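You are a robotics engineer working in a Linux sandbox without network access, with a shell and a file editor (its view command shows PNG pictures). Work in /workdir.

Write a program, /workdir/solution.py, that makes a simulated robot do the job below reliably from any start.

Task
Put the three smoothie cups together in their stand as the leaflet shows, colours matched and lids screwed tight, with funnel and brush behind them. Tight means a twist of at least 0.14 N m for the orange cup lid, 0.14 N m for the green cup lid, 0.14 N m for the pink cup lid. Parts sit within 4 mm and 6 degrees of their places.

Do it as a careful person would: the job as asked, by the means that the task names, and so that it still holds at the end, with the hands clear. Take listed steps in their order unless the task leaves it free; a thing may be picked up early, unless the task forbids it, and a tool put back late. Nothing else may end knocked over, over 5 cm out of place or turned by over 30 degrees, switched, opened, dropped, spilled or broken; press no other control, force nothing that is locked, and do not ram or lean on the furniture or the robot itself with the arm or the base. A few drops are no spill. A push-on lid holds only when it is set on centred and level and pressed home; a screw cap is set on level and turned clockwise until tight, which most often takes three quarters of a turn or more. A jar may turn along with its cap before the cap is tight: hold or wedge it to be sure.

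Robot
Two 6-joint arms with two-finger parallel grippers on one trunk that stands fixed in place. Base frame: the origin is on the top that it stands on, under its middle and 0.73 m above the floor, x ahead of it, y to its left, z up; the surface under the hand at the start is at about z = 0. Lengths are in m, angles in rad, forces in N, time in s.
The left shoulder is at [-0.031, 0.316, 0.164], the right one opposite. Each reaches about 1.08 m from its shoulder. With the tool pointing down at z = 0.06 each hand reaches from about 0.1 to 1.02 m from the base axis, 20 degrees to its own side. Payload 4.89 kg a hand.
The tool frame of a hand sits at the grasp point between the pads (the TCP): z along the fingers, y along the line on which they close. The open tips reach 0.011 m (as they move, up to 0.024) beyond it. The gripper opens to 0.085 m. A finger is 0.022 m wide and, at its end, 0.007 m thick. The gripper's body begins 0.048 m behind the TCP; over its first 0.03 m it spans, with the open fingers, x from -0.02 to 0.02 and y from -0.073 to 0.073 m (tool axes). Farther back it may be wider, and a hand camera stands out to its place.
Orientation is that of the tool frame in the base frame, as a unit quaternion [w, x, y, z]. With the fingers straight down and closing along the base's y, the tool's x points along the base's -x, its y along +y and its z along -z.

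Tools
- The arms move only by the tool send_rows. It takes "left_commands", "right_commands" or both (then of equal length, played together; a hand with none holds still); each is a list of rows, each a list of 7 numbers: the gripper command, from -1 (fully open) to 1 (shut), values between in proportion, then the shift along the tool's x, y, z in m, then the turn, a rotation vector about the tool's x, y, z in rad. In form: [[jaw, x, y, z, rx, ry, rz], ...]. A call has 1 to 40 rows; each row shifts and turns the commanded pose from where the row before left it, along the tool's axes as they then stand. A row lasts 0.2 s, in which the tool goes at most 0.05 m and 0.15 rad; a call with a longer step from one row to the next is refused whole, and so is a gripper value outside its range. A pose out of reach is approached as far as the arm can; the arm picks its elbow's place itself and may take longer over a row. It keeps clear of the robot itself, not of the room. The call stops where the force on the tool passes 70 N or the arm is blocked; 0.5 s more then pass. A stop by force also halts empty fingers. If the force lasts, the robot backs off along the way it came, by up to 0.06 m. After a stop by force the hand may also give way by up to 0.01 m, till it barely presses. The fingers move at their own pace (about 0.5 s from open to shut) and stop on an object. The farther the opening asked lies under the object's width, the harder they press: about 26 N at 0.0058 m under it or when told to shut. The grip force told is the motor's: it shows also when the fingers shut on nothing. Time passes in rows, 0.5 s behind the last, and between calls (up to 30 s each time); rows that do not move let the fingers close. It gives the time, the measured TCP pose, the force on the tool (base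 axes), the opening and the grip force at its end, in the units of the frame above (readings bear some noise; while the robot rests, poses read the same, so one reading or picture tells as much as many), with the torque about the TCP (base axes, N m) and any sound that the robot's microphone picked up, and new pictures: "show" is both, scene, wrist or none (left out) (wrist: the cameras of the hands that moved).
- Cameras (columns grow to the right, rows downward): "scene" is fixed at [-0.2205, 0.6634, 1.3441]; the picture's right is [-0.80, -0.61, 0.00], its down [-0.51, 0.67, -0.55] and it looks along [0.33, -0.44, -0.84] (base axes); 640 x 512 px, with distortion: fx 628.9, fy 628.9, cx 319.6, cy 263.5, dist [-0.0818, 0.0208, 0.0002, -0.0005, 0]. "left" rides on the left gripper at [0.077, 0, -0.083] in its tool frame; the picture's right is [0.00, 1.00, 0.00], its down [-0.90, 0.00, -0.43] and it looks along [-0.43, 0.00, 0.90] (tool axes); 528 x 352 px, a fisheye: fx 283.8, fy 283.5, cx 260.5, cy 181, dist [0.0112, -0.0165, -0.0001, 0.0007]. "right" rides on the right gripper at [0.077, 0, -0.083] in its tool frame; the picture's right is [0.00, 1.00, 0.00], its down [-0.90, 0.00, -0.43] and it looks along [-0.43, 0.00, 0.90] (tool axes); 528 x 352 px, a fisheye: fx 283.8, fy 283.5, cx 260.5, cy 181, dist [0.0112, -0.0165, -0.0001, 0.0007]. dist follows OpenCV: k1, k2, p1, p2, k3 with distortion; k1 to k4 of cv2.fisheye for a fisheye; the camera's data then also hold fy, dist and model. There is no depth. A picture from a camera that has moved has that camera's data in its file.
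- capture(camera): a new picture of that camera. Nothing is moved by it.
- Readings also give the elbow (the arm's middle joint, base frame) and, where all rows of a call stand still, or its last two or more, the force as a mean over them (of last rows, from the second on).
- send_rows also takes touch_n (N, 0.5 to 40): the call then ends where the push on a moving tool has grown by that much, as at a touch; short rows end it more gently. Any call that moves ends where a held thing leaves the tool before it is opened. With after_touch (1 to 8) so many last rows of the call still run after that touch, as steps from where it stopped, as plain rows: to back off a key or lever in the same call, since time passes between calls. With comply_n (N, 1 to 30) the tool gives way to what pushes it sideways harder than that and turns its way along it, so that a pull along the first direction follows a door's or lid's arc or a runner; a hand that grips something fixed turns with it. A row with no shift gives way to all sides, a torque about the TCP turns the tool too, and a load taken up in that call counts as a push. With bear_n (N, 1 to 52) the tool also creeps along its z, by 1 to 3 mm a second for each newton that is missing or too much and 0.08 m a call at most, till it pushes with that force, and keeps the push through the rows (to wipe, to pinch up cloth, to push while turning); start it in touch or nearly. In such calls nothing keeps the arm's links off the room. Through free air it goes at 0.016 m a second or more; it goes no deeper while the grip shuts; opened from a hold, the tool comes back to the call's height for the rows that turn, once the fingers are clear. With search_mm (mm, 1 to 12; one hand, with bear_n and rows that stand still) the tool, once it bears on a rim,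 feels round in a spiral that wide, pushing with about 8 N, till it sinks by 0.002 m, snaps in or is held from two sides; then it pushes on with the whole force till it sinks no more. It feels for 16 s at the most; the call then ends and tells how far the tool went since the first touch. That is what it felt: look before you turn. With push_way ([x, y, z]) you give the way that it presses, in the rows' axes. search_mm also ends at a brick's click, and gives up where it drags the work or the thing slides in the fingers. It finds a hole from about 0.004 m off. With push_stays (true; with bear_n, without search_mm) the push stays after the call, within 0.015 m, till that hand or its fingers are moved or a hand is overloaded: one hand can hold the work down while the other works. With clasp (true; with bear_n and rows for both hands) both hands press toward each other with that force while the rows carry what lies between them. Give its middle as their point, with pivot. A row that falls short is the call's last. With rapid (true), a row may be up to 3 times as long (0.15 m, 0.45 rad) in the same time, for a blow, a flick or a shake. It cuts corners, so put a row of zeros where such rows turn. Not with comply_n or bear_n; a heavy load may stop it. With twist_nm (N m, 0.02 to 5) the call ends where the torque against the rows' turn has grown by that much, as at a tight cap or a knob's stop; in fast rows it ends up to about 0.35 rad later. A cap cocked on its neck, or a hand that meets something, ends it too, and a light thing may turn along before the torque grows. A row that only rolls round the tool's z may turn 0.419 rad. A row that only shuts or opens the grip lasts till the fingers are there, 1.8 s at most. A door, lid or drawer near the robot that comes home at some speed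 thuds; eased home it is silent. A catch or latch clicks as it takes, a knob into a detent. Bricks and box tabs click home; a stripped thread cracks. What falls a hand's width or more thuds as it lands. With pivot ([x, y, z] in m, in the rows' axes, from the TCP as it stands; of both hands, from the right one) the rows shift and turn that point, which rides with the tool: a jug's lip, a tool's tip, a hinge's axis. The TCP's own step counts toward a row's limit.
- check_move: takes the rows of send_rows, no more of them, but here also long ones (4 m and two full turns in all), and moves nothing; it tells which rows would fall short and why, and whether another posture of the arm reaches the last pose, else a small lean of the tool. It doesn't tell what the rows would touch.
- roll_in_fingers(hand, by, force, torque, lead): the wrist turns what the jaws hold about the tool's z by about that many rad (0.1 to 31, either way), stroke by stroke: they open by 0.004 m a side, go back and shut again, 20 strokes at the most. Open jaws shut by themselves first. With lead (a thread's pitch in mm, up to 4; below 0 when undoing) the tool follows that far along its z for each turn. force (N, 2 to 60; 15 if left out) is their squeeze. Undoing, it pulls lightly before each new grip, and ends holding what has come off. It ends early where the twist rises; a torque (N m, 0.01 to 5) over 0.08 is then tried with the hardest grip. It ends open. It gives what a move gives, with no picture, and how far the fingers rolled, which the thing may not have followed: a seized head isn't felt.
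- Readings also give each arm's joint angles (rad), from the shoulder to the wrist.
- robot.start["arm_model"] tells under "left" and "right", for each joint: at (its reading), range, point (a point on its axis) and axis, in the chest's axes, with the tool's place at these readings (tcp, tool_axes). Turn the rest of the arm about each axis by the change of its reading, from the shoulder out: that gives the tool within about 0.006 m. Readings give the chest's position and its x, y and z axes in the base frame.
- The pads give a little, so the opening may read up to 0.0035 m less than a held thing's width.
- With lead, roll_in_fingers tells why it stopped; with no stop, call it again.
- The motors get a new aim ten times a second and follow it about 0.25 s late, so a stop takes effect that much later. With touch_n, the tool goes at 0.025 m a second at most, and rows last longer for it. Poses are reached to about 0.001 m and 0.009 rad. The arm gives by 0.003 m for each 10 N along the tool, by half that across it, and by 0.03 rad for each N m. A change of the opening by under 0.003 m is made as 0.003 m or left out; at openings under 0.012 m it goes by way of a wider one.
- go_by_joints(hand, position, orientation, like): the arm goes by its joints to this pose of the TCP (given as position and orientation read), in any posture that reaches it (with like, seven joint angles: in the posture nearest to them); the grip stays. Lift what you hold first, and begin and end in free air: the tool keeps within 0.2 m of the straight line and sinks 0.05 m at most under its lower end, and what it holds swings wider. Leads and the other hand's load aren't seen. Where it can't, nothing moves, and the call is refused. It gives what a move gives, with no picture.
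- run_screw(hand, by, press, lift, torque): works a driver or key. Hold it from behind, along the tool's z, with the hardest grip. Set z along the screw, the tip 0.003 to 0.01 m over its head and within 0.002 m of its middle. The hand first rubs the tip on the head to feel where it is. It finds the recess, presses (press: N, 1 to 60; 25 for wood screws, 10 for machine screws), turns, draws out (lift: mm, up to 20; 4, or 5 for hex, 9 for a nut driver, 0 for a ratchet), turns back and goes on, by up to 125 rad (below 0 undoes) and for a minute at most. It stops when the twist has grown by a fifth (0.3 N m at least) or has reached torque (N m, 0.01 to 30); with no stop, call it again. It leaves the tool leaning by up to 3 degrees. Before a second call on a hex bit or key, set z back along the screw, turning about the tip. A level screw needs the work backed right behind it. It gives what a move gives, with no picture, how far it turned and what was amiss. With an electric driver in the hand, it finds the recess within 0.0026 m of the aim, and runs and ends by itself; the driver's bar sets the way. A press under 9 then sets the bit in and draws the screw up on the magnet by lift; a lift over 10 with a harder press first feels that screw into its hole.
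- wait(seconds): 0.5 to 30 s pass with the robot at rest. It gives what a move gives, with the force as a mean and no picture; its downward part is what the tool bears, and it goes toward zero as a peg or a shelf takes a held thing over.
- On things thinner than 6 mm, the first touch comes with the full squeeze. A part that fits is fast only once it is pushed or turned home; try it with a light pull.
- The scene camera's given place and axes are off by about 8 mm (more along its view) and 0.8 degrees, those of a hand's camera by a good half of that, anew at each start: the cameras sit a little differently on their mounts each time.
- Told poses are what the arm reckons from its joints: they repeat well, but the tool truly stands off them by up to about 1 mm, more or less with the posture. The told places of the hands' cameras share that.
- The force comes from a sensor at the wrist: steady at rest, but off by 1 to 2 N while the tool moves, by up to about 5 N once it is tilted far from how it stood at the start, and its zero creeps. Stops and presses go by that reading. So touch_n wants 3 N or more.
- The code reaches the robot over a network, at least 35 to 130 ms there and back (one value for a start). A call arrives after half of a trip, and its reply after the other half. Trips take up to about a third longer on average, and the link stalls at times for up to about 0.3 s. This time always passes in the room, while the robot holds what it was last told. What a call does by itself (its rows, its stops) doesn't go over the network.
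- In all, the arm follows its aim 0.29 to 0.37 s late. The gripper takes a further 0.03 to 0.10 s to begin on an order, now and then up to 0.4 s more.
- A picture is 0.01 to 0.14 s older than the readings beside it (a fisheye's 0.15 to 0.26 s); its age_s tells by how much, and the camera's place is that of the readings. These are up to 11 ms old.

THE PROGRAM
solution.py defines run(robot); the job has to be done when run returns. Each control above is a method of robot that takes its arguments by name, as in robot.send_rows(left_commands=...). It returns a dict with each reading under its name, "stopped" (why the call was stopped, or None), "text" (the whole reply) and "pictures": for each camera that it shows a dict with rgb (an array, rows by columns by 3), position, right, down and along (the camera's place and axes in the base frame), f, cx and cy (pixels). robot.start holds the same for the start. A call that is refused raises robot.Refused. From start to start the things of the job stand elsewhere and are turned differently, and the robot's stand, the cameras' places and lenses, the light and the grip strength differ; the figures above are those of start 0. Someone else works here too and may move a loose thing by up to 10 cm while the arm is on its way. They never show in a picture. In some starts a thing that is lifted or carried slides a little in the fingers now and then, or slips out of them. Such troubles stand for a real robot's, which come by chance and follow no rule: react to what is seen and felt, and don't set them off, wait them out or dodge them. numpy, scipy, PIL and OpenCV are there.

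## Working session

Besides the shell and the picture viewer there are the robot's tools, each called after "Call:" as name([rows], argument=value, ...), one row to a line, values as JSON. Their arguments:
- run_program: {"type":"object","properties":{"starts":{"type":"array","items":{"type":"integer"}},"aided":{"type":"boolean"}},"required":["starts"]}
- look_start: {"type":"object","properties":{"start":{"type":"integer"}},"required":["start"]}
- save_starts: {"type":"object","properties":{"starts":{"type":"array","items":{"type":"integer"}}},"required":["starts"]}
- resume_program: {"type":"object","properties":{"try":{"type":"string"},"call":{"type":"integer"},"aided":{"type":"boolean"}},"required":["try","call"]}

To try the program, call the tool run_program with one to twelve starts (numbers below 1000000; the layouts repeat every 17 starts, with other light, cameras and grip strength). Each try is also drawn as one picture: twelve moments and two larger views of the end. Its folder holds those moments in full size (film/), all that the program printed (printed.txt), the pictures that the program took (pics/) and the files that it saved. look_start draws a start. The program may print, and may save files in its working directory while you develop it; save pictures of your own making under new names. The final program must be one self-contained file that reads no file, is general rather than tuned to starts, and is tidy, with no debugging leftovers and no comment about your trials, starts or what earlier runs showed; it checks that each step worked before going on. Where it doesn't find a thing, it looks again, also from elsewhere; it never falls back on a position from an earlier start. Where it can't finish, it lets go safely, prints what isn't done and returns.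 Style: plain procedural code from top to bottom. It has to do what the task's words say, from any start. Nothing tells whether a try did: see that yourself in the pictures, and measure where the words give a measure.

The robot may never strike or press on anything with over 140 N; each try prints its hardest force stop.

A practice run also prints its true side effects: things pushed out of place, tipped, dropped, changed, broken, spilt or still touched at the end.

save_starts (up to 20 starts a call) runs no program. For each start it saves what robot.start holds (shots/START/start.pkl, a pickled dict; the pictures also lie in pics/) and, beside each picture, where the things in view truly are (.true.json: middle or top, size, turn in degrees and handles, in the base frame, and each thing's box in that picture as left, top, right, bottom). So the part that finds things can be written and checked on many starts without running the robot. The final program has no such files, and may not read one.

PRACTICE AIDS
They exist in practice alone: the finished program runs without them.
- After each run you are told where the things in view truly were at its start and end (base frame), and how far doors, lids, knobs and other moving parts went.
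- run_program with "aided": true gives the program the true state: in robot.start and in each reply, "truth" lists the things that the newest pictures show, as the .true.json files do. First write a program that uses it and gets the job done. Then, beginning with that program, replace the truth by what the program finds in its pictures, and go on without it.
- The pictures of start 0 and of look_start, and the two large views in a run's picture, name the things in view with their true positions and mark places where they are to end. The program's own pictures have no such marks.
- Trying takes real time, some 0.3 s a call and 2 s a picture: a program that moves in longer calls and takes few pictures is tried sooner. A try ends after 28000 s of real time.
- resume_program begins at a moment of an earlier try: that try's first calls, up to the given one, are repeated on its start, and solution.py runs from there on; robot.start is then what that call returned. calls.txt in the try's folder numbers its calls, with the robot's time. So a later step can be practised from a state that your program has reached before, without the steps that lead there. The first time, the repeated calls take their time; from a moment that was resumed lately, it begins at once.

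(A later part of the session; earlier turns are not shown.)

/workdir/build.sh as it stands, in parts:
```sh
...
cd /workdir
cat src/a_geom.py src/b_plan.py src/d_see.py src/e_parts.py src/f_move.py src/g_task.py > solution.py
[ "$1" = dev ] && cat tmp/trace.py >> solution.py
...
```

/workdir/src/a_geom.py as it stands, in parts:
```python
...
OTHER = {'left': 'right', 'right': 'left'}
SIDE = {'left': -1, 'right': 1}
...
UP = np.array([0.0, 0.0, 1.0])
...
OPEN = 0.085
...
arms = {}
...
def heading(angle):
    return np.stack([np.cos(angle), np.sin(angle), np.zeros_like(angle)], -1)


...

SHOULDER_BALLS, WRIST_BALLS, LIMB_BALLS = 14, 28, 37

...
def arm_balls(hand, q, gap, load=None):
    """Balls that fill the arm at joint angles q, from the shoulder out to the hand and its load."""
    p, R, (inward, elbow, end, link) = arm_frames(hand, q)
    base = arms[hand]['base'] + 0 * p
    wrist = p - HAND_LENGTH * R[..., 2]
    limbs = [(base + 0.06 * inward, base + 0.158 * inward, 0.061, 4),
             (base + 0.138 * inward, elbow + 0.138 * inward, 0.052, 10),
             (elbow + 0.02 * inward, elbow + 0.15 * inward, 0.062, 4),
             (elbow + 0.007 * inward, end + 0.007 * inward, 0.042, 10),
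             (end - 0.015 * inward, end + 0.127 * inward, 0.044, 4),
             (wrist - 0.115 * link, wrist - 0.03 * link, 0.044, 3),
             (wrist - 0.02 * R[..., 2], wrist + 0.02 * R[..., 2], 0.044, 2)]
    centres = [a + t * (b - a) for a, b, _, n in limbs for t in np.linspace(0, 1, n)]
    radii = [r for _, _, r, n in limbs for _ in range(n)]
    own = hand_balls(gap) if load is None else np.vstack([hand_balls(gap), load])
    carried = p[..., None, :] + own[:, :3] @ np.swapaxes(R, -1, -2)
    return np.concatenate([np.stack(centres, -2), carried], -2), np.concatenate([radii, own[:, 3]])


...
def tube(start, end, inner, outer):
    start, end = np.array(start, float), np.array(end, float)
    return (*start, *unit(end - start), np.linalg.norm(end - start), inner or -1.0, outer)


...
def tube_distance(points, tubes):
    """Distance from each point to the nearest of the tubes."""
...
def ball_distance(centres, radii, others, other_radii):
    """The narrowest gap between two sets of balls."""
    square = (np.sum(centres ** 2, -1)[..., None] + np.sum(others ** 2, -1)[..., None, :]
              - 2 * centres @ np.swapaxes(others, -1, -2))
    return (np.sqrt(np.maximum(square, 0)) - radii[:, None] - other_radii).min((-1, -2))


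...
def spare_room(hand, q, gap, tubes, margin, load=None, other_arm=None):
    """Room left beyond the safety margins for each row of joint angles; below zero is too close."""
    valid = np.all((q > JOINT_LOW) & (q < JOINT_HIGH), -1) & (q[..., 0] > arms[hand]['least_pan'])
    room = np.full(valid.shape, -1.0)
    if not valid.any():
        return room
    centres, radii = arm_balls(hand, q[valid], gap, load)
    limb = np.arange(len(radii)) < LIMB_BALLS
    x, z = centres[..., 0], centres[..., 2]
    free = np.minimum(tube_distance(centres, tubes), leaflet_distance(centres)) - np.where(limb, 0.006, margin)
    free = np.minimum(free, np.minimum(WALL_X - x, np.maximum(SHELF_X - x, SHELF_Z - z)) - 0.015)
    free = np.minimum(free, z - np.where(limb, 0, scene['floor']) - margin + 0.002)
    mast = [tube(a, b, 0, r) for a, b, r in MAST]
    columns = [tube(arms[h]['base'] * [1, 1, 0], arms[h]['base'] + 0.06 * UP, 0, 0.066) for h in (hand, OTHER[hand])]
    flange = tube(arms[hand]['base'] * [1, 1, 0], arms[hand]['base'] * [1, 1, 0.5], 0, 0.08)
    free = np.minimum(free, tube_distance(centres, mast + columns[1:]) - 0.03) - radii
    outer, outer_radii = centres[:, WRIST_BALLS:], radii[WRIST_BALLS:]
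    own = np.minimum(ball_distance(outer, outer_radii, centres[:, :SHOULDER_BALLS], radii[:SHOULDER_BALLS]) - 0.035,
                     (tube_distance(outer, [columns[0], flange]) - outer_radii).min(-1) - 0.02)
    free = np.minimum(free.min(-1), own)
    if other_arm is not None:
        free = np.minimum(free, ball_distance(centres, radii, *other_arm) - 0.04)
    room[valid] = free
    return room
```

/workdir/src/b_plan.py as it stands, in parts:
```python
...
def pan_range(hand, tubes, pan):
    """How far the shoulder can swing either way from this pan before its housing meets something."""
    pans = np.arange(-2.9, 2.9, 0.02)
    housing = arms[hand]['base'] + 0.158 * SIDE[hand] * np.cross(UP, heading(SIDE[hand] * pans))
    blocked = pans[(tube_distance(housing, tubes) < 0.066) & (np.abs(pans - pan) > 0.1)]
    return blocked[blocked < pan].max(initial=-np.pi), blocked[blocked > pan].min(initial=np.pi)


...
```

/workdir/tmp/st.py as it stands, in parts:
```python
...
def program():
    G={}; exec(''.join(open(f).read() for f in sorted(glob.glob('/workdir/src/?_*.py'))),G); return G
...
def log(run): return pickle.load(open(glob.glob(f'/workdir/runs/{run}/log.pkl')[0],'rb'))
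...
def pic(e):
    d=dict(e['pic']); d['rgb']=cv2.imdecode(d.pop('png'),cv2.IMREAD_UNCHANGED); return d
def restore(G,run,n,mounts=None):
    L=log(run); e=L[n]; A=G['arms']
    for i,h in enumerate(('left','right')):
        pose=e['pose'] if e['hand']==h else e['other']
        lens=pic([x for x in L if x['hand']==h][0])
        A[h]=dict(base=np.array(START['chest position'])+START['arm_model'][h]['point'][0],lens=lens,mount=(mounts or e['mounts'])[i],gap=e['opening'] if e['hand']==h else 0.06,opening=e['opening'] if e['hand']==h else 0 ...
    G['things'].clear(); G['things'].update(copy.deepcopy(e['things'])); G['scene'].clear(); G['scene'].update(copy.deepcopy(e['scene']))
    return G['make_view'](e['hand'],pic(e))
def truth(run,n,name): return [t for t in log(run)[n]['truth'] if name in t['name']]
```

```bash
cd /workdir && python - <<'E'
import sys; sys.path.insert(0,'/workdir/tmp')
import st, numpy as np, cv2
L=st.log('020_start53')
ims=[st.pic(L[n])['rgb'] for n in (36,38,39,40,41,42)]
for n in (37,38,39,45): print(n,st.truth('020_start53',n,'orange')[:])
im=np.vstack([np.hstack(ims[:3]),np.hstack(ims[3:])])
cv2.imwrite('tmp/lying.png',im[...,::-1])
E
grep -n -A14 "move_part orange cup" runs/020_start53/trace.txt | head -60 | cut -c1-220
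```

```text
37 [{'name': 'orange smoothie cup', 'centre': [0.39, 0.295, 0.063], 'size': [0.066, 0.066, 0.115], 'yaw': 87.0, 'tilt': 0, 'foot_top_z': [0.005, 0.12]}, {'name': 'orange smoothie straw', 'centre': [0.225, -0.234, 0.091], 'size': [0.011, 0.011, 0.172], 'yaw': -92.0, 'tilt': 0, 'foot_top_z': [0.005, 0.177]}, {'name': 'orange cup lid', 'centre': [0.338, -0.458, 0.024], 'size': [0.074, 0.074, 0.038], 'yaw': -150.0, 'tilt': 0, 'foot_top_z': [0.005, 0.043]}]
38 [{'name': 'orange smoothie cup', 'centre': [0.394, 0.211, 0.036], 'size': [0.066, 0.066, 0.115], 'yaw': 135.0, 'tilt': 88, 'foot_top_z': [-0.001, 0.073]}, {'name': 'orange smoothie straw', 'centre': [0.225, -0.234, 0.091], 'size': [0.011, 0.011, 0.172], 'yaw': -92.0, 'tilt': 0, 'foot_top_z': [0.005, 0.177]}, {'name': 'orange cup lid', 'centre': [0.338, -0.458, 0.024], 'size': [0.074, 0.074, 0.038], 'yaw': -150.0, 'tilt': 0, 'foot_top_z': [0.005, 0.043]}]
39 [{'name': 'orange smoothie cup', 'centre': [0.394, 0.211, 0.036], 'size': [0.066, 0.066, 0.115], 'yaw': 135.0, 'tilt': 88, 'foot_top_z': [-0.001, 0.073]}, {'name': 'orange smoothie straw', 'centre': [0.225, -0.234, 0.091], 'size': [0.011, 0.011, 0.172], 'yaw': -92.0, 'tilt': 0, 'foot_top_z': [0.005, 0.177]}, {'name': 'orange cup lid', 'centre': [0.338, -0.458, 0.024], 'size': [0.074, 0.074, 0.038], 'yaw': -150.0, 'tilt': 0, 'foot_top_z': [0.005, 0.043]}]
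45 [{'name': 'orange smoothie cup', 'centre': [0.394, 0.211, 0.036], 'size': [0.066, 0.066, 0.115], 'yaw': 135.0, 'tilt': 88, 'foot_top_z': [-0.001, 0.073]}, {'name': 'orange smoothie straw', 'centre': [0.225, -0.234, 0.091], 'size': [0.011, 0.011, 0.172], 'yaw': -92.0, 'tilt': 0, 'foot_top_z': [0.005, 0.177]}, {'name': 'orange cup lid', 'centre': [0.338, -0.458, 0.024], 'size': [0.074, 0.074, 0.038], 'yaw': -150.0, 'tilt': 0, 'foot_top_z': [0.005, 0.043]}]
385:move_part orange cup
386-  plan_transfer orange cup [0.2351 0.0892 0.0150] 0.026 () -> ((left,0.000,0.000,5.498),M)  0.6s
387-  take orange cup left 0.000 0.000
388-    travel left [-0.0283 -0.3174 2.3030 1.9856 1.5708 -0.0283]
389-      #132 t239 l x17  at [0.3894, 0.2954, 0.1673] err [-0.2, 0.2, -0.4] F [-0.7, 0.1, 0.5] gap 0.0785  
390-    travel  -> True  0.0s
391-    #133 t240 l x2  at [0.3893, 0.2952, 0.1672] err [-0.3, 0.0, -0.5] F [-0.3, 0.3, 0.3] gap 0.0853  
392-    VIEW 36
393-    find_part (view36) orange cup [0.3896 0.2952 0.0050] 0.012 -> (0.408,[0.3896 0.2946 0.0050])  0.1s
394-    find_part (view36) second grid [0.3044 0.2955 0.0050] 0.012 -> (0.641,[0.3044 0.2955 0.0050])  0.1s
395-    #135 t242 l x1  at [0.3893, 0.2952, 0.1672] err [-0.3, 0.6, -0.5] F [-0.4, 0.3, 0.4] gap 0.0853  
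396-    #136 t243 l x4  at [0.3898, 0.2951, 0.1145] err [0.2, 0.5, -0.2] F [-0.4, 0.2, 0.7] gap 0.0853  
397-    #137 t245 l x2  at [0.3895, 0.2949, 0.115] err [-0.1, 0.3, 0.3] F [-0.7, -0.4, 3.3] gap 0.0653  
398-    VIEW 37
399-    fit_held (view37) cup ([0.0001 -0.0001 0.1100],[-0.0018 -0.0025 -1.0000]) (0.004,0.004,0,0,0,0) 0 ((0.225,-0.234,0.005,0.000,0.000,1.000,0.045),(0.225,-0.234,0.005,0.000,0.000,1.000,0.003),(0.220,-0.373,0.005,0.0
```

View /workdir/tmp/lying.png

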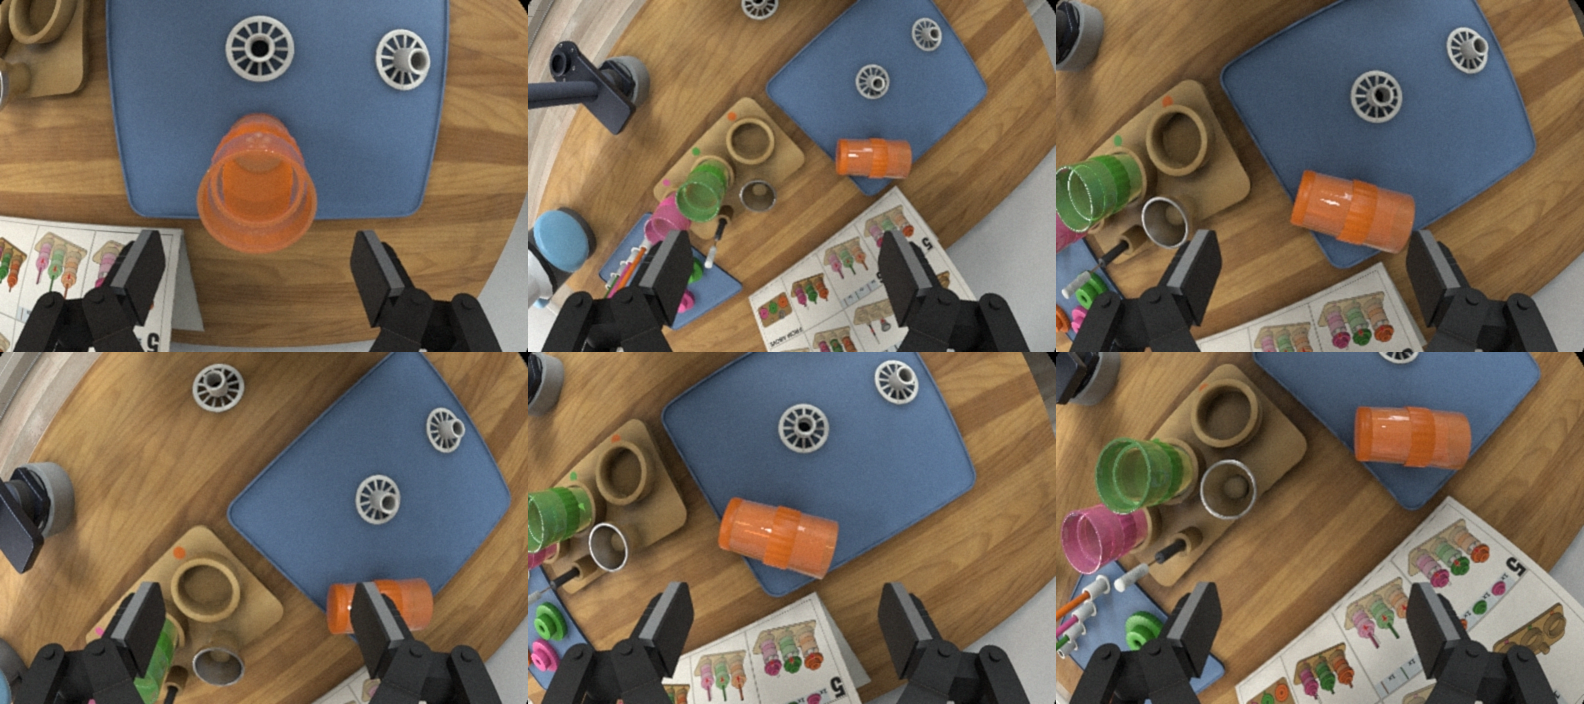

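```bash
cd /workdir && cat > tmp/t_ly0.py <<'E'
import sys; sys.path.insert(0,'/workdir/tmp')
import st, numpy as np, cv2
G=st.program()
out=[]
for n in (39,41,42,43):
    v=st.restore(G,'020_start53',n); rgb=st.pic(st.log('020_start53')[n])['rgb']
    # rectify on the plane z=0.036
    c=np.array([0.394,0.211,0.036]); a=np.radians(135)
    u,w=np.meshgrid(np.arange(-0.08,0.08,0.0002),np.arange(-0.05,0.05,0.0002))
    for ang in (a-np.pi/2,):
        P=c+u[...,None]*G['heading'](np.array(ang+np.pi/2))+w[...,None]*G['heading'](np.array(ang))
        im=G['sample'](rgb,G['project'](v,P),cv2.INTER_CUBIC).copy()
        for x in range(0,800,50): cv2.line(im,(x,0),(x,12),(255,255,255),1)
        for y in range(0,500,50): cv2.line(im,(0,y),(12,y),(255,255,255),1)
        out.append(im); print(n,G['camera_of'](v)[0].round(3))
cv2.imwrite('tmp/lying2.png',np.vstack([np.hstack(out[:2]),np.hstack(out[2:])])[...,::-1])
E
python tmp/t_ly0.py
```

```text
39 [0.289 0.23  0.314]
41 [0.334 0.26  0.334]
42 [0.346 0.115 0.333]
43 [0.161 0.309 0.333]
```

View /workdir/tmp/lying2.png

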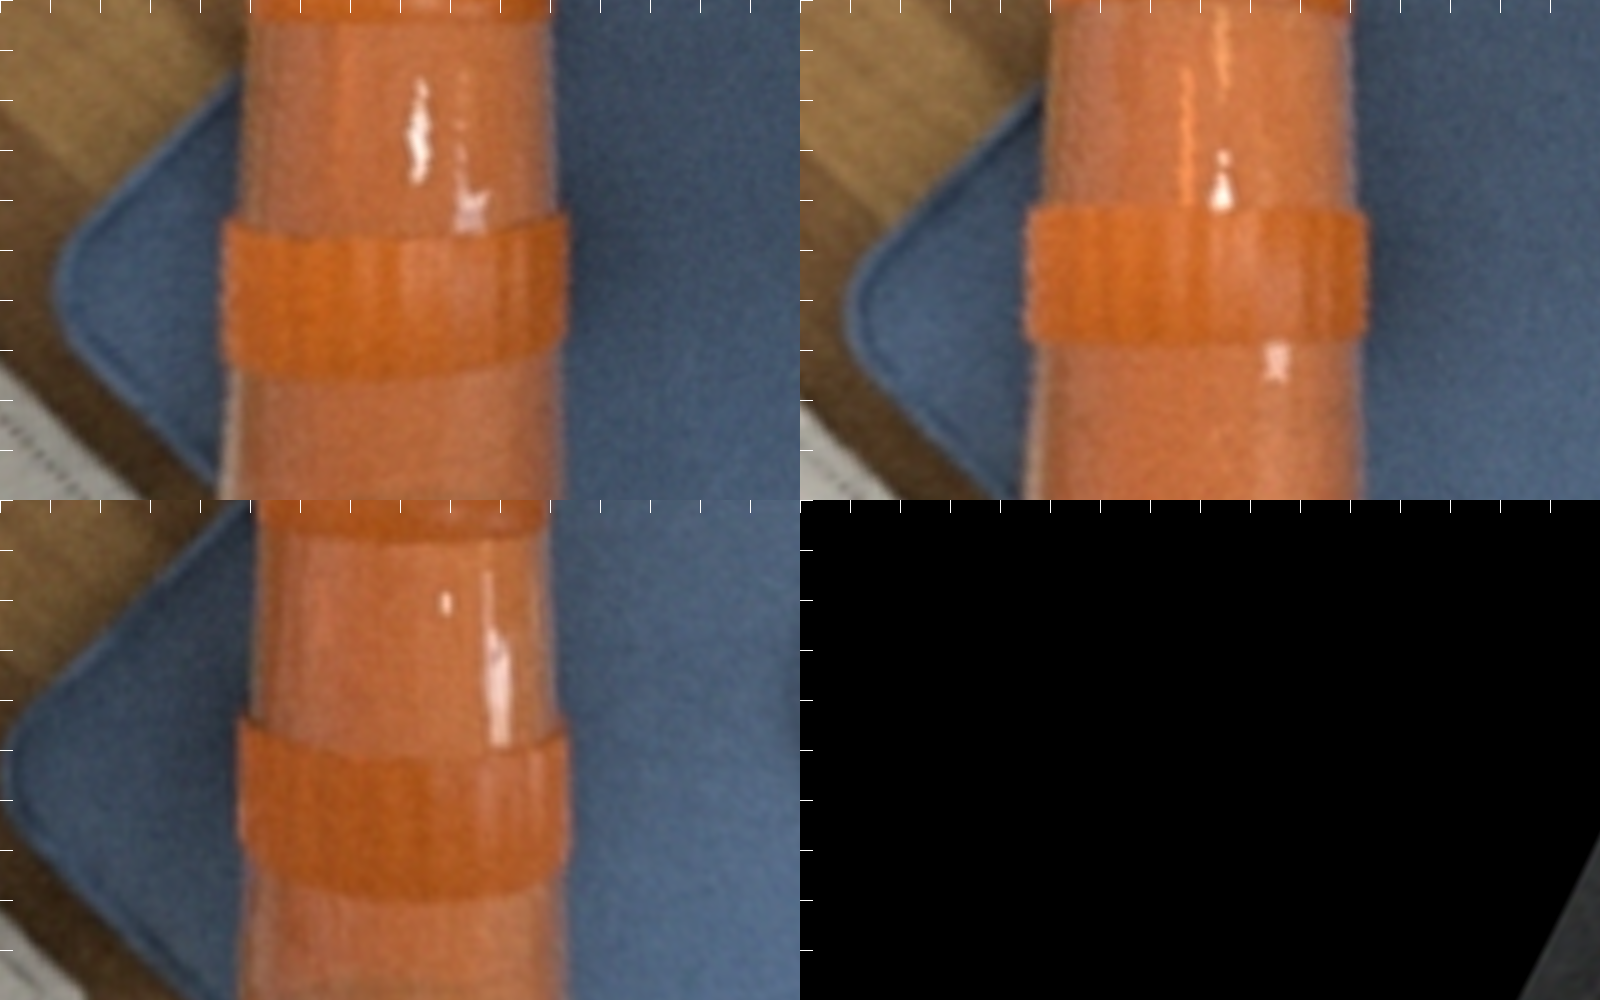

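```bash
cd /workdir && sed -i 's/for ang in (a-np.pi\/2,)/for ang in (a+np.pi,)/; s/(39,41,42,43)/(39,41,42,38)/' tmp/t_ly0.py && python tmp/t_ly0.py
```

```text
39 [0.289 0.23  0.314]
41 [0.334 0.26  0.334]
42 [0.346 0.115 0.333]
38 [0.183 0.223 0.463]
```

View /workdir/tmp/lying2.png

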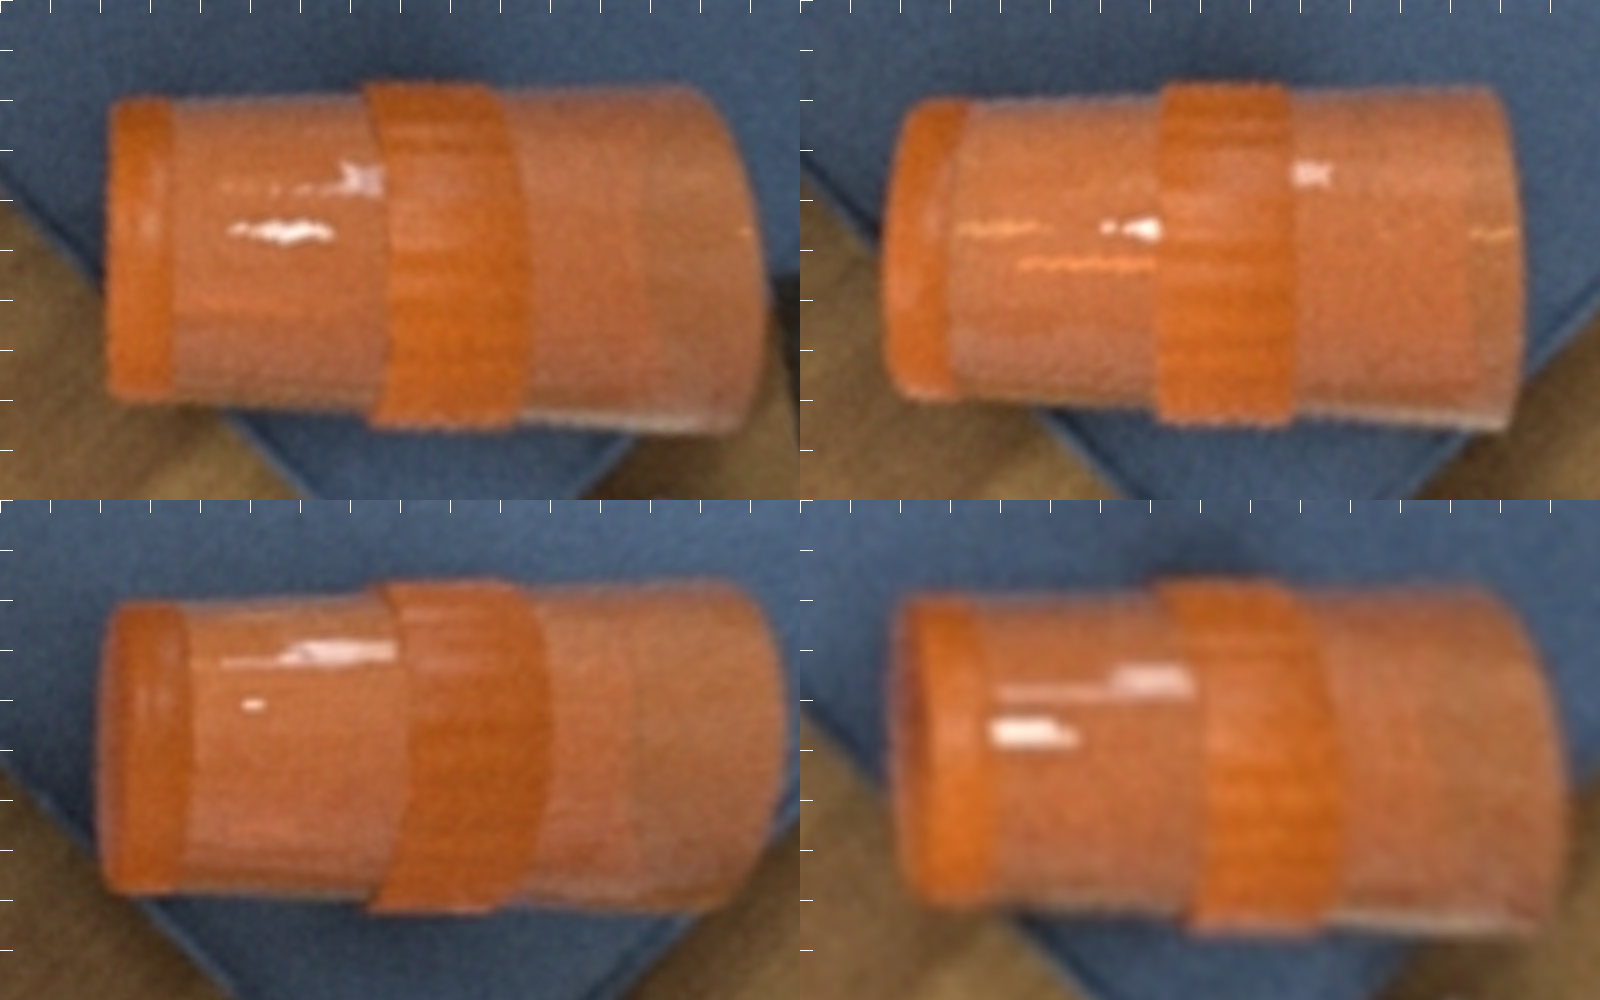

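```bash
cd /workdir && cp -r src old/src_020 && python - <<'E'
import re
p='src/a_geom.py'; s=open(p).read()
s=s.replace("SHOULDER_BALLS, WRIST_BALLS, LIMB_BALLS = 14, 28, 37","HOUSING_BALLS, SHOULDER_BALLS, WRIST_BALLS, LIMB_BALLS = 14, 24, 38, 47")
s=s.replace("""    limbs = [(base + 0.06 * inward, base + 0.158 * inward, 0.061, 4),
             (base + 0.138""","""    rim = [base + 0.185 * inward + 0.037 * (c * UP + s * np.cross(UP, inward)) for c, s, _ in heading(np.arange(10) * np.pi / 5)]
    limbs = [(base + 0.06 * inward, base + 0.15 * inward, 0.065, 4), *((at, at, 0.03, 1) for at in rim),
             (base + 0.138""")
s=s.replace("""    columns = [tube(arms[h]['base'] * [1, 1, 0], arms[h]['base'] + 0.06 * UP, 0, 0.066) for h in (hand, OTHER[hand])]
    flange = tube(arms[hand]['base'] * [1, 1, 0], arms[hand]['base'] * [1, 1, 0.5], 0, 0.08)
    free = np.minimum(free, tube_distance(centres, mast + columns[1:]) - 0.03) - radii
    outer, outer_radii = centres[:, WRIST_BALLS:], radii[WRIST_BALLS:]
    own = np.minimum(ball_distance(outer, outer_radii, centres[:, :SHOULDER_BALLS], radii[:SHOULDER_BALLS]) - 0.035,
                     (tube_distance(outer, [columns[0], flange]) - outer_radii).min(-1) - 0.02)
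""","""    columns = [tube(arm['base'] * [1, 1, 0], arm['base'] + 0.06 * UP, 0, 0.066) for arm in arms.values()]
    free = np.minimum(free, tube_distance(centres, mast) - 0.03) - radii
    outer, outer_radii = centres[:, WRIST_BALLS:], radii[WRIST_BALLS:]
    own = np.minimum(ball_distance(outer, outer_radii, centres[:, :SHOULDER_BALLS], radii[:SHOULDER_BALLS]) - 0.032,
                     (tube_distance(outer, columns) - outer_radii).min(-1) - 0.041)
""")
open(p,'w').write(s)
p='src/b_plan.py'; s=open(p).read()
s=s.replace("""    housing = arms[hand]['base'] + 0.158 * SIDE[hand] * np.cross(UP, heading(SIDE[hand] * pans))
    blocked = pans[(tube_distance(housing, tubes) < 0.066) & (np.abs(pans - pan) > 0.1)]
""","""    centres, radii = arm_balls(hand, pans[:, None] * np.eye(6)[0], OPEN)
    room = (tube_distance(centres[:, :HOUSING_BALLS], tubes) - radii[:HOUSING_BALLS]).min(1)
    blocked = pans[(room < 0.005) & (np.abs(pans - pan) > 0.1)]
""")
open(p,'w').write(s)
E
export OMP_NUM_THREADS=1; (python tmp/fake.py 0 1 2 3 4 5 6 7 8 > tmp/f1.txt &  python tmp/fake.py 9 10 11 12 13 14 15 16 > tmp/f2.txt; wait); cat tmp/f1.txt tmp/f2.txt | cut -c1-400
```

```text
0 11s survey views 12 OK t 533 calls 367 views 89  
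1 10s survey views 12 OK t 536 calls 367 views 89  
2 10s survey views 12 OK t 529 calls 365 views 89  
3 10s survey views 12 OK t 526 calls 365 views 89  
4 10s survey views 13 OK t 563 calls 389 views 94  
5 12s survey views 12 OK t 542 calls 365 views 88 view_seat@put_in_seat brush 
6 11s survey views 13 OK t 543 calls 371 views 90  
7 11s survey views 15 OK t 562 calls 380 views 92  
8 12s survey views 12 OK t 544 calls 367 views 89  
9 13s survey views 16 OK t 580 calls 381 views 93  
10 11s survey views 12 OK t 541 calls 366 views 88 view_seat@put_in_seat brush 
11 11s survey views 18 OK t 565 calls 387 views 95  
12 17s survey views 13 OK t 553 calls 372 views 90  
13 11s survey views 12 OK t 534 calls 367 views 89  
14 12s survey views 15 OK t 605 calls 414 views 100  
15 18s survey views 13 OK t 563 calls 389 views 94  
16 11s survey views 12 OK t 545 calls 367 views 88 view_seat@put_in_seat brush 
```

```bash
cd /workdir && cat tmp/t_neg.py | head -40; grep -h "find_part.*brush" runs/020_start31/trace.txt runs/020_start53/trace.txt | cut -c1-200 | head -50
```

```text
import sys,collections; sys.path.insert(0,'/workdir/tmp')
from st import *
G=program(); globals().update(G)
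runs=sorted(r.split('/')[-1] for r in glob.glob('/workdir/runs/019_*'))[int(sys.argv[1])::2]
D=collections.defaultdict(list)
for run in runs:
    L=log(run)
    if len(L)<90: continue
    for n,e in enumerate(L):
        tag=e['tag']
        # seated false positives: view_seat views (part is in the hand, not in its seat)
        if 'view_seat' in tag:
            name=tag.split('/')[0][10:]; v=restore(G,run,n)
            D['absent-seated '+things[name]['kind']].append(fit_standing([v],name,seat_of(name),0.004)[0])
            things[name]['foot']=None
        if tag.startswith('move_part') and '/' not in tag:
            v=restore(G,run,n); name=tag[10:]; k=things[name]['kind']
            if k in('grid','lid','straw','cup') and things[name]['seated']:
                # same kind on the neighbouring seats that are still empty
                for ring in RINGS:
                    f=on_stand(ring,SEATED[k])
                    if not any(t['seated'] and t['kind']==k and np.linalg.norm((t['foot']-f)[:2])<0.02 for t in things.values()):
                        D['absent-nb '+k].append(fit_pose([v],k,f,np.eye(3),[.004,.004,0,0,0,0],obstacles())[2])
        if n%3==0 and n>11 and e['load'] is None:
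            v=restore(G,run,n)
            for name in ('pink lid','orange straw','green cup','orange cup','brush','funnel','third grid'):
                if things[name]['foot'] is None or any(t['foot'] is None for t in things.values()): continue
                things['ghost']=dict(things[name]); keep=things[name]['foot']; things[name]['foot']=None
                s,f=find_part([v],name,v['p'],0.25); things[name]['foot']=keep; del things['ghost']
                D['false '+things[name]['kind']].append(s)
                if s>0.2: print(run,n,name,round(s,2),f.round(3))
pickle.dump(dict(D),open(f'/workdir/tmp/neg{sys.argv[1]}.pkl','wb'))
    find_part (view0,view1,view2,view3,view4,view5,view6) brush [0.2503 0.1884 0.0000] 1 -> (0.362,[0.2339 -0.2488 0.0000])  1.6s
    find_part (view12) brush [0.2339 -0.2488 0.0000] 0.220 -> (0.273,[0.2340 -0.2511 0.0000])  0.4s
    find_part (view13) brush [0.4062 0.6159 0.0050] 0.220 -> (0.160,[0.3872 0.4582 0.0050])  0.3s
    find_part (view14) brush [0.4075 0.5081 0.0000] 0.220 -> (0.138,[0.4789 0.4301 0.0050])  0.4s
    find_part (view15) brush [0.2503 0.1884 0.0000] 0.220 -> (0.109,[0.4263 0.1267 0.0050])  0.4s
    find_part (view16) brush [0.1200 0.3800 0.0200] 0.220 -> (0.173,[0.0849 0.5085 0.0050])  0.4s
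    find_part (view17) brush [0.0849 0.5085 0.0050] 0.220 -> (0.165,[0.0863 0.5656 0.0050])  0.4s
    find_part (view18) brush [0.0863 0.5656 0.0050] 0.220 -> (0.156,[0.0263 0.7765 0.0000])  0.4s
    find_part (view19) brush [0.1200 -0.1000 0.0200] 0.220 -> (0.210,[0.1906 -0.0643 0.0000])  0.3s
    find_part (view20) brush [0.1906 -0.0643 0.0000] 0.220 -> (0.187,[0.0664 -0.0517 0.0000])  0.4s
    find_part (view21) brush [0.0664 -0.0517 0.0000] 0.220 -> (0.195,[0.1667 -0.1309 0.0050])  0.4s
    find_part (view22) brush [0.1667 -0.1309 0.0050] 0.220 -> (0.184,[0.0668 -0.0475 0.0050])  0.4s
    find_part (view23) brush [0.2600 0.5400 0.0200] 0.220 -> (0.148,[0.1329 0.5597 0.0050])  0.4s
    find_part (view24) brush [0.1200 0.5400 0.0200] 0.220 -> (0.158,[0.1045 0.5687 0.0000])  0.4s
    find_part (view25) brush [0.1200 -0.2600 0.0200] 0.220 -> (0.355,[0.2350 -0.2489 0.0050])  0.4s
    find_part (view26) brush [0.2600 0.7000 0.0200] 0.220 -> (0.160,[0.1390 0.6383 0.0050])  0.4s
    find_part (view27) brush [0.1200 0.7000 0.0200] 0.220 -> (0.130,[0.1133 0.8151 0.0000])  0.3s
    find_part (view28) brush [0.2600 0.0600 0.0200] 0.220 -> (0.140,[0.4337 0.0592 0.0000])  0.4s
    find_part (view29) brush [0.4000 0.7000 0.0200] 0.220 -> (0.087,[0.3034 0.5740 0.0000])  0.3s
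    find_part (view30) brush [0.1200 0.2200 0.0200] 0.220 -> (0.093,[0.2021 0.3961 0.0000])  0.3s
    find_part (view31) brush [0.4000 0.2200 0.0200] 0.220 -> (0.180,[0.4770 0.3760 0.0050])  0.4s
    find_part (view32) brush [0.4770 0.3760 0.0050] 0.220 -> (0.154,[0.4661 0.4118 0.0000])  0.3s
    find_part (view33) brush [0.1200 0.0600 0.0200] 0.220 -> (0.145,[0.1854 0.0273 0.0050])  0.3s
    find_part (view34) brush [0.2600 0.3800 0.0200] 0.220 -> (0.168,[0.2799 0.4450 0.0050])  0.4s
    find_part (view35) brush [0.2799 0.4450 0.0050] 0.220 -> (0.121,[0.2942 0.5473 0.0050])  0.3s
    find_part (view36) brush [0.4000 0.0600 0.0200] 0.220 -> (0.196,[0.3228 0.0134 0.0050])  0.3s
    find_part (view37) brush [0.3228 0.0134 0.0050] 0.220 -> (0.102,[0.4508 0.0407 0.0050])  0.4s
    find_part (view38) brush [0.2600 -0.4200 0.0200] 0.220 -> (0.133,[0.3775 -0.5010 0.0000])  0.4s
    find_part (view39) brush [0.1200 -0.4200 0.0200] 0.220 -> (0.253,[0.2227 -0.3199 0.0000])  0.3s
    find_part (view40) brush [0.2227 -0.3199 0.0000] 0.220 -> (0.498,[0.2356 -0.2490 0.0050])  0.3s
    find_part (view46) brush [0.2355 -0.2489 0.0050] 0.012 -> (0.375,[0.2362 -0.2488 0.0050])  0.1s
        find_part (view46) brush [0.2355 -0.2489 0.0050] 0.130 -> (0.239,[0.2233 -0.2529 0.0050])  0.3s
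        find_part (view47) brush [0.2233 -0.2529 0.0050] 0.220 -> (0.551,[0.2359 -0.2487 0.0050])  0.2s
    find_part (view48) brush [0.2355 -0.2489 0.0050] 0.012 -> (0.322,[0.2359 -0.2487 0.0050])  0.1s
        find_part (view48) brush [0.2355 -0.2489 0.0050] 0.130 -> (0.242,[0.2222 -0.2491 0.0050])  0.2s
        find_part (view49) brush [0.2222 -0.2491 0.0050] 0.220 -> (0.304,[0.2358 -0.2489 0.0050])  0.4s
        find_part (view50) brush [0.2600 -0.1000 0.0200] 0.220 -> (0.628,[0.2354 -0.2477 0.0050])  0.3s
    find_part (view51) brush [0.2354 -0.2484 0.0050] 0.012 -> (0.341,[0.2359 -0.2488 0.0050])  0.1s
        find_part (view51) brush [0.2354 -0.2484 0.0050] 0.130 -> (0.232,[0.2244 -0.2397 0.0050])  0.2s
        find_part (view52) brush [0.2244 -0.2397 0.0050] 0.220 -> (0.308,[0.2361 -0.2489 0.0050])  0.2s
        find_part (view53) brush [0.4000 -0.2600 0.0200] 0.220 -> (0.380,[0.2365 -0.2486 0.0050])  0.3s
        find_part (view54) brush [0.2600 -0.4200 0.0200] 0.220 -> (0.243,[0.2435 -0.3109 0.0000])  0.4s
        find_part (view55) brush [0.2435 -0.3109 0.0000] 0.220 -> (0.627,[0.2359 -0.2489 0.0050])  0.2s
    find_part (view56) brush [0.2358 -0.2488 0.0050] 0.012 -> (0.562,[0.2353 -0.2488 0.0050])  0.1s
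    find_part (view0,view1,view2,view3,view4,view5,view6) brush [0.2472 -0.0019 0.0000] 1 -> (0.193,[0.0440 -0.5115 0.0000])  1.9s
    find_part (view12) brush [0.0440 -0.5115 0.0000] 0.220 -> (0.618,[0.2183 -0.4435 0.0050])  0.4s
    find_part (view18) brush [0.2184 -0.4434 0.0050] 0.012 -> (0.327,[0.2192 -0.4432 0.0050])  0.1s
        find_part (view18) brush [0.2184 -0.4434 0.0050] 0.130 -> (0.327,[0.2192 -0.4432 0.0050])  0.1s
        find_part (view19) brush [0.2192 -0.4432 0.0050] 0.220 -> (0.488,[0.2188 -0.4429 0.0050])  0.3s
    find_part (view20) brush [0.2188 -0.4429 0.0050] 0.012 -> (0.444,[0.2192 -0.4434 0.0050])  0.1s
```

```bash
cd /workdir && cat > tmp/t_br.py <<'E'
import sys; sys.path.insert(0,'/workdir/tmp')
import st, numpy as np, cv2
G=st.program(); out=[]; out2=[]
for run,n in (('020_start31',12),('020_start31',25),('020_start31',46),('020_start31',51),('020_start53',18),('020_start53',5)):
    v=st.restore(G,run,n,st.log(run)[-1]['mounts']); rgb=st.pic(st.log(run)[n])['rgb']
    t=st.truth(run,n,'brush')[0]; f=np.array([*t['centre'][:2],0.005])
    u,w=G['project'](v,f+0.1*G['UP']).astype(int)
    def crop(im): return cv2.resize(cv2.getRectSubPix(np.ascontiguousarray(im),(90,90),(float(u),float(w))),(270,270),interpolation=cv2.INTER_CUBIC)
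    out.append(crop(rgb)); out2.append(crop((v['colours'][...,[3,3,3]]*255).astype(np.uint8)))
    cells=G['table_cells']((f[0]-.05,f[0]+.05),(f[1]-.05,f[1]+.05))+0.005*G['UP']
    sc=G['part_map']([v],cells,'brush'); d=np.linalg.norm(cells-f,axis=-1)
    G['things']['brush']['foot']=None
    print(run,n,'colour near %.2f max %.2f'%(sc[d<0.004].max(),sc.max()),'share',G['fit_standing']([v],'brush',f,0.004)[0], 'holder',G['fit_pose']([v],'holder',f,np.eye(3),[.004,.004,0,0,0,0],G['part_tubes']('brush',f))[2])
cv2.imwrite('tmp/br.png',np.vstack([np.hstack(out),np.hstack(out2)])[...,::-1])
E
python tmp/t_br.py
```

```text
020_start31 12 colour near 0.41 max 0.41 share 0.616822429906542 holder 0.8354430379746836
020_start31 25 colour near 0.50 max 0.72 share 0.7383177570093458 holder 0.8552631578947368
020_start31 46 colour near 0.49 max 0.64 share 0.776595744680851 holder 0.6708860759493671
020_start31 51 colour near 0.45 max 0.50 share 0.7340425531914894 holder 0.675
020_start53 18 colour near 0.54 max 0.54 share 0.6060606060606061 holder 0.6153846153846154
020_start53 5 colour near 0.00 max 0.00 share 0.0 holder 0.0
```

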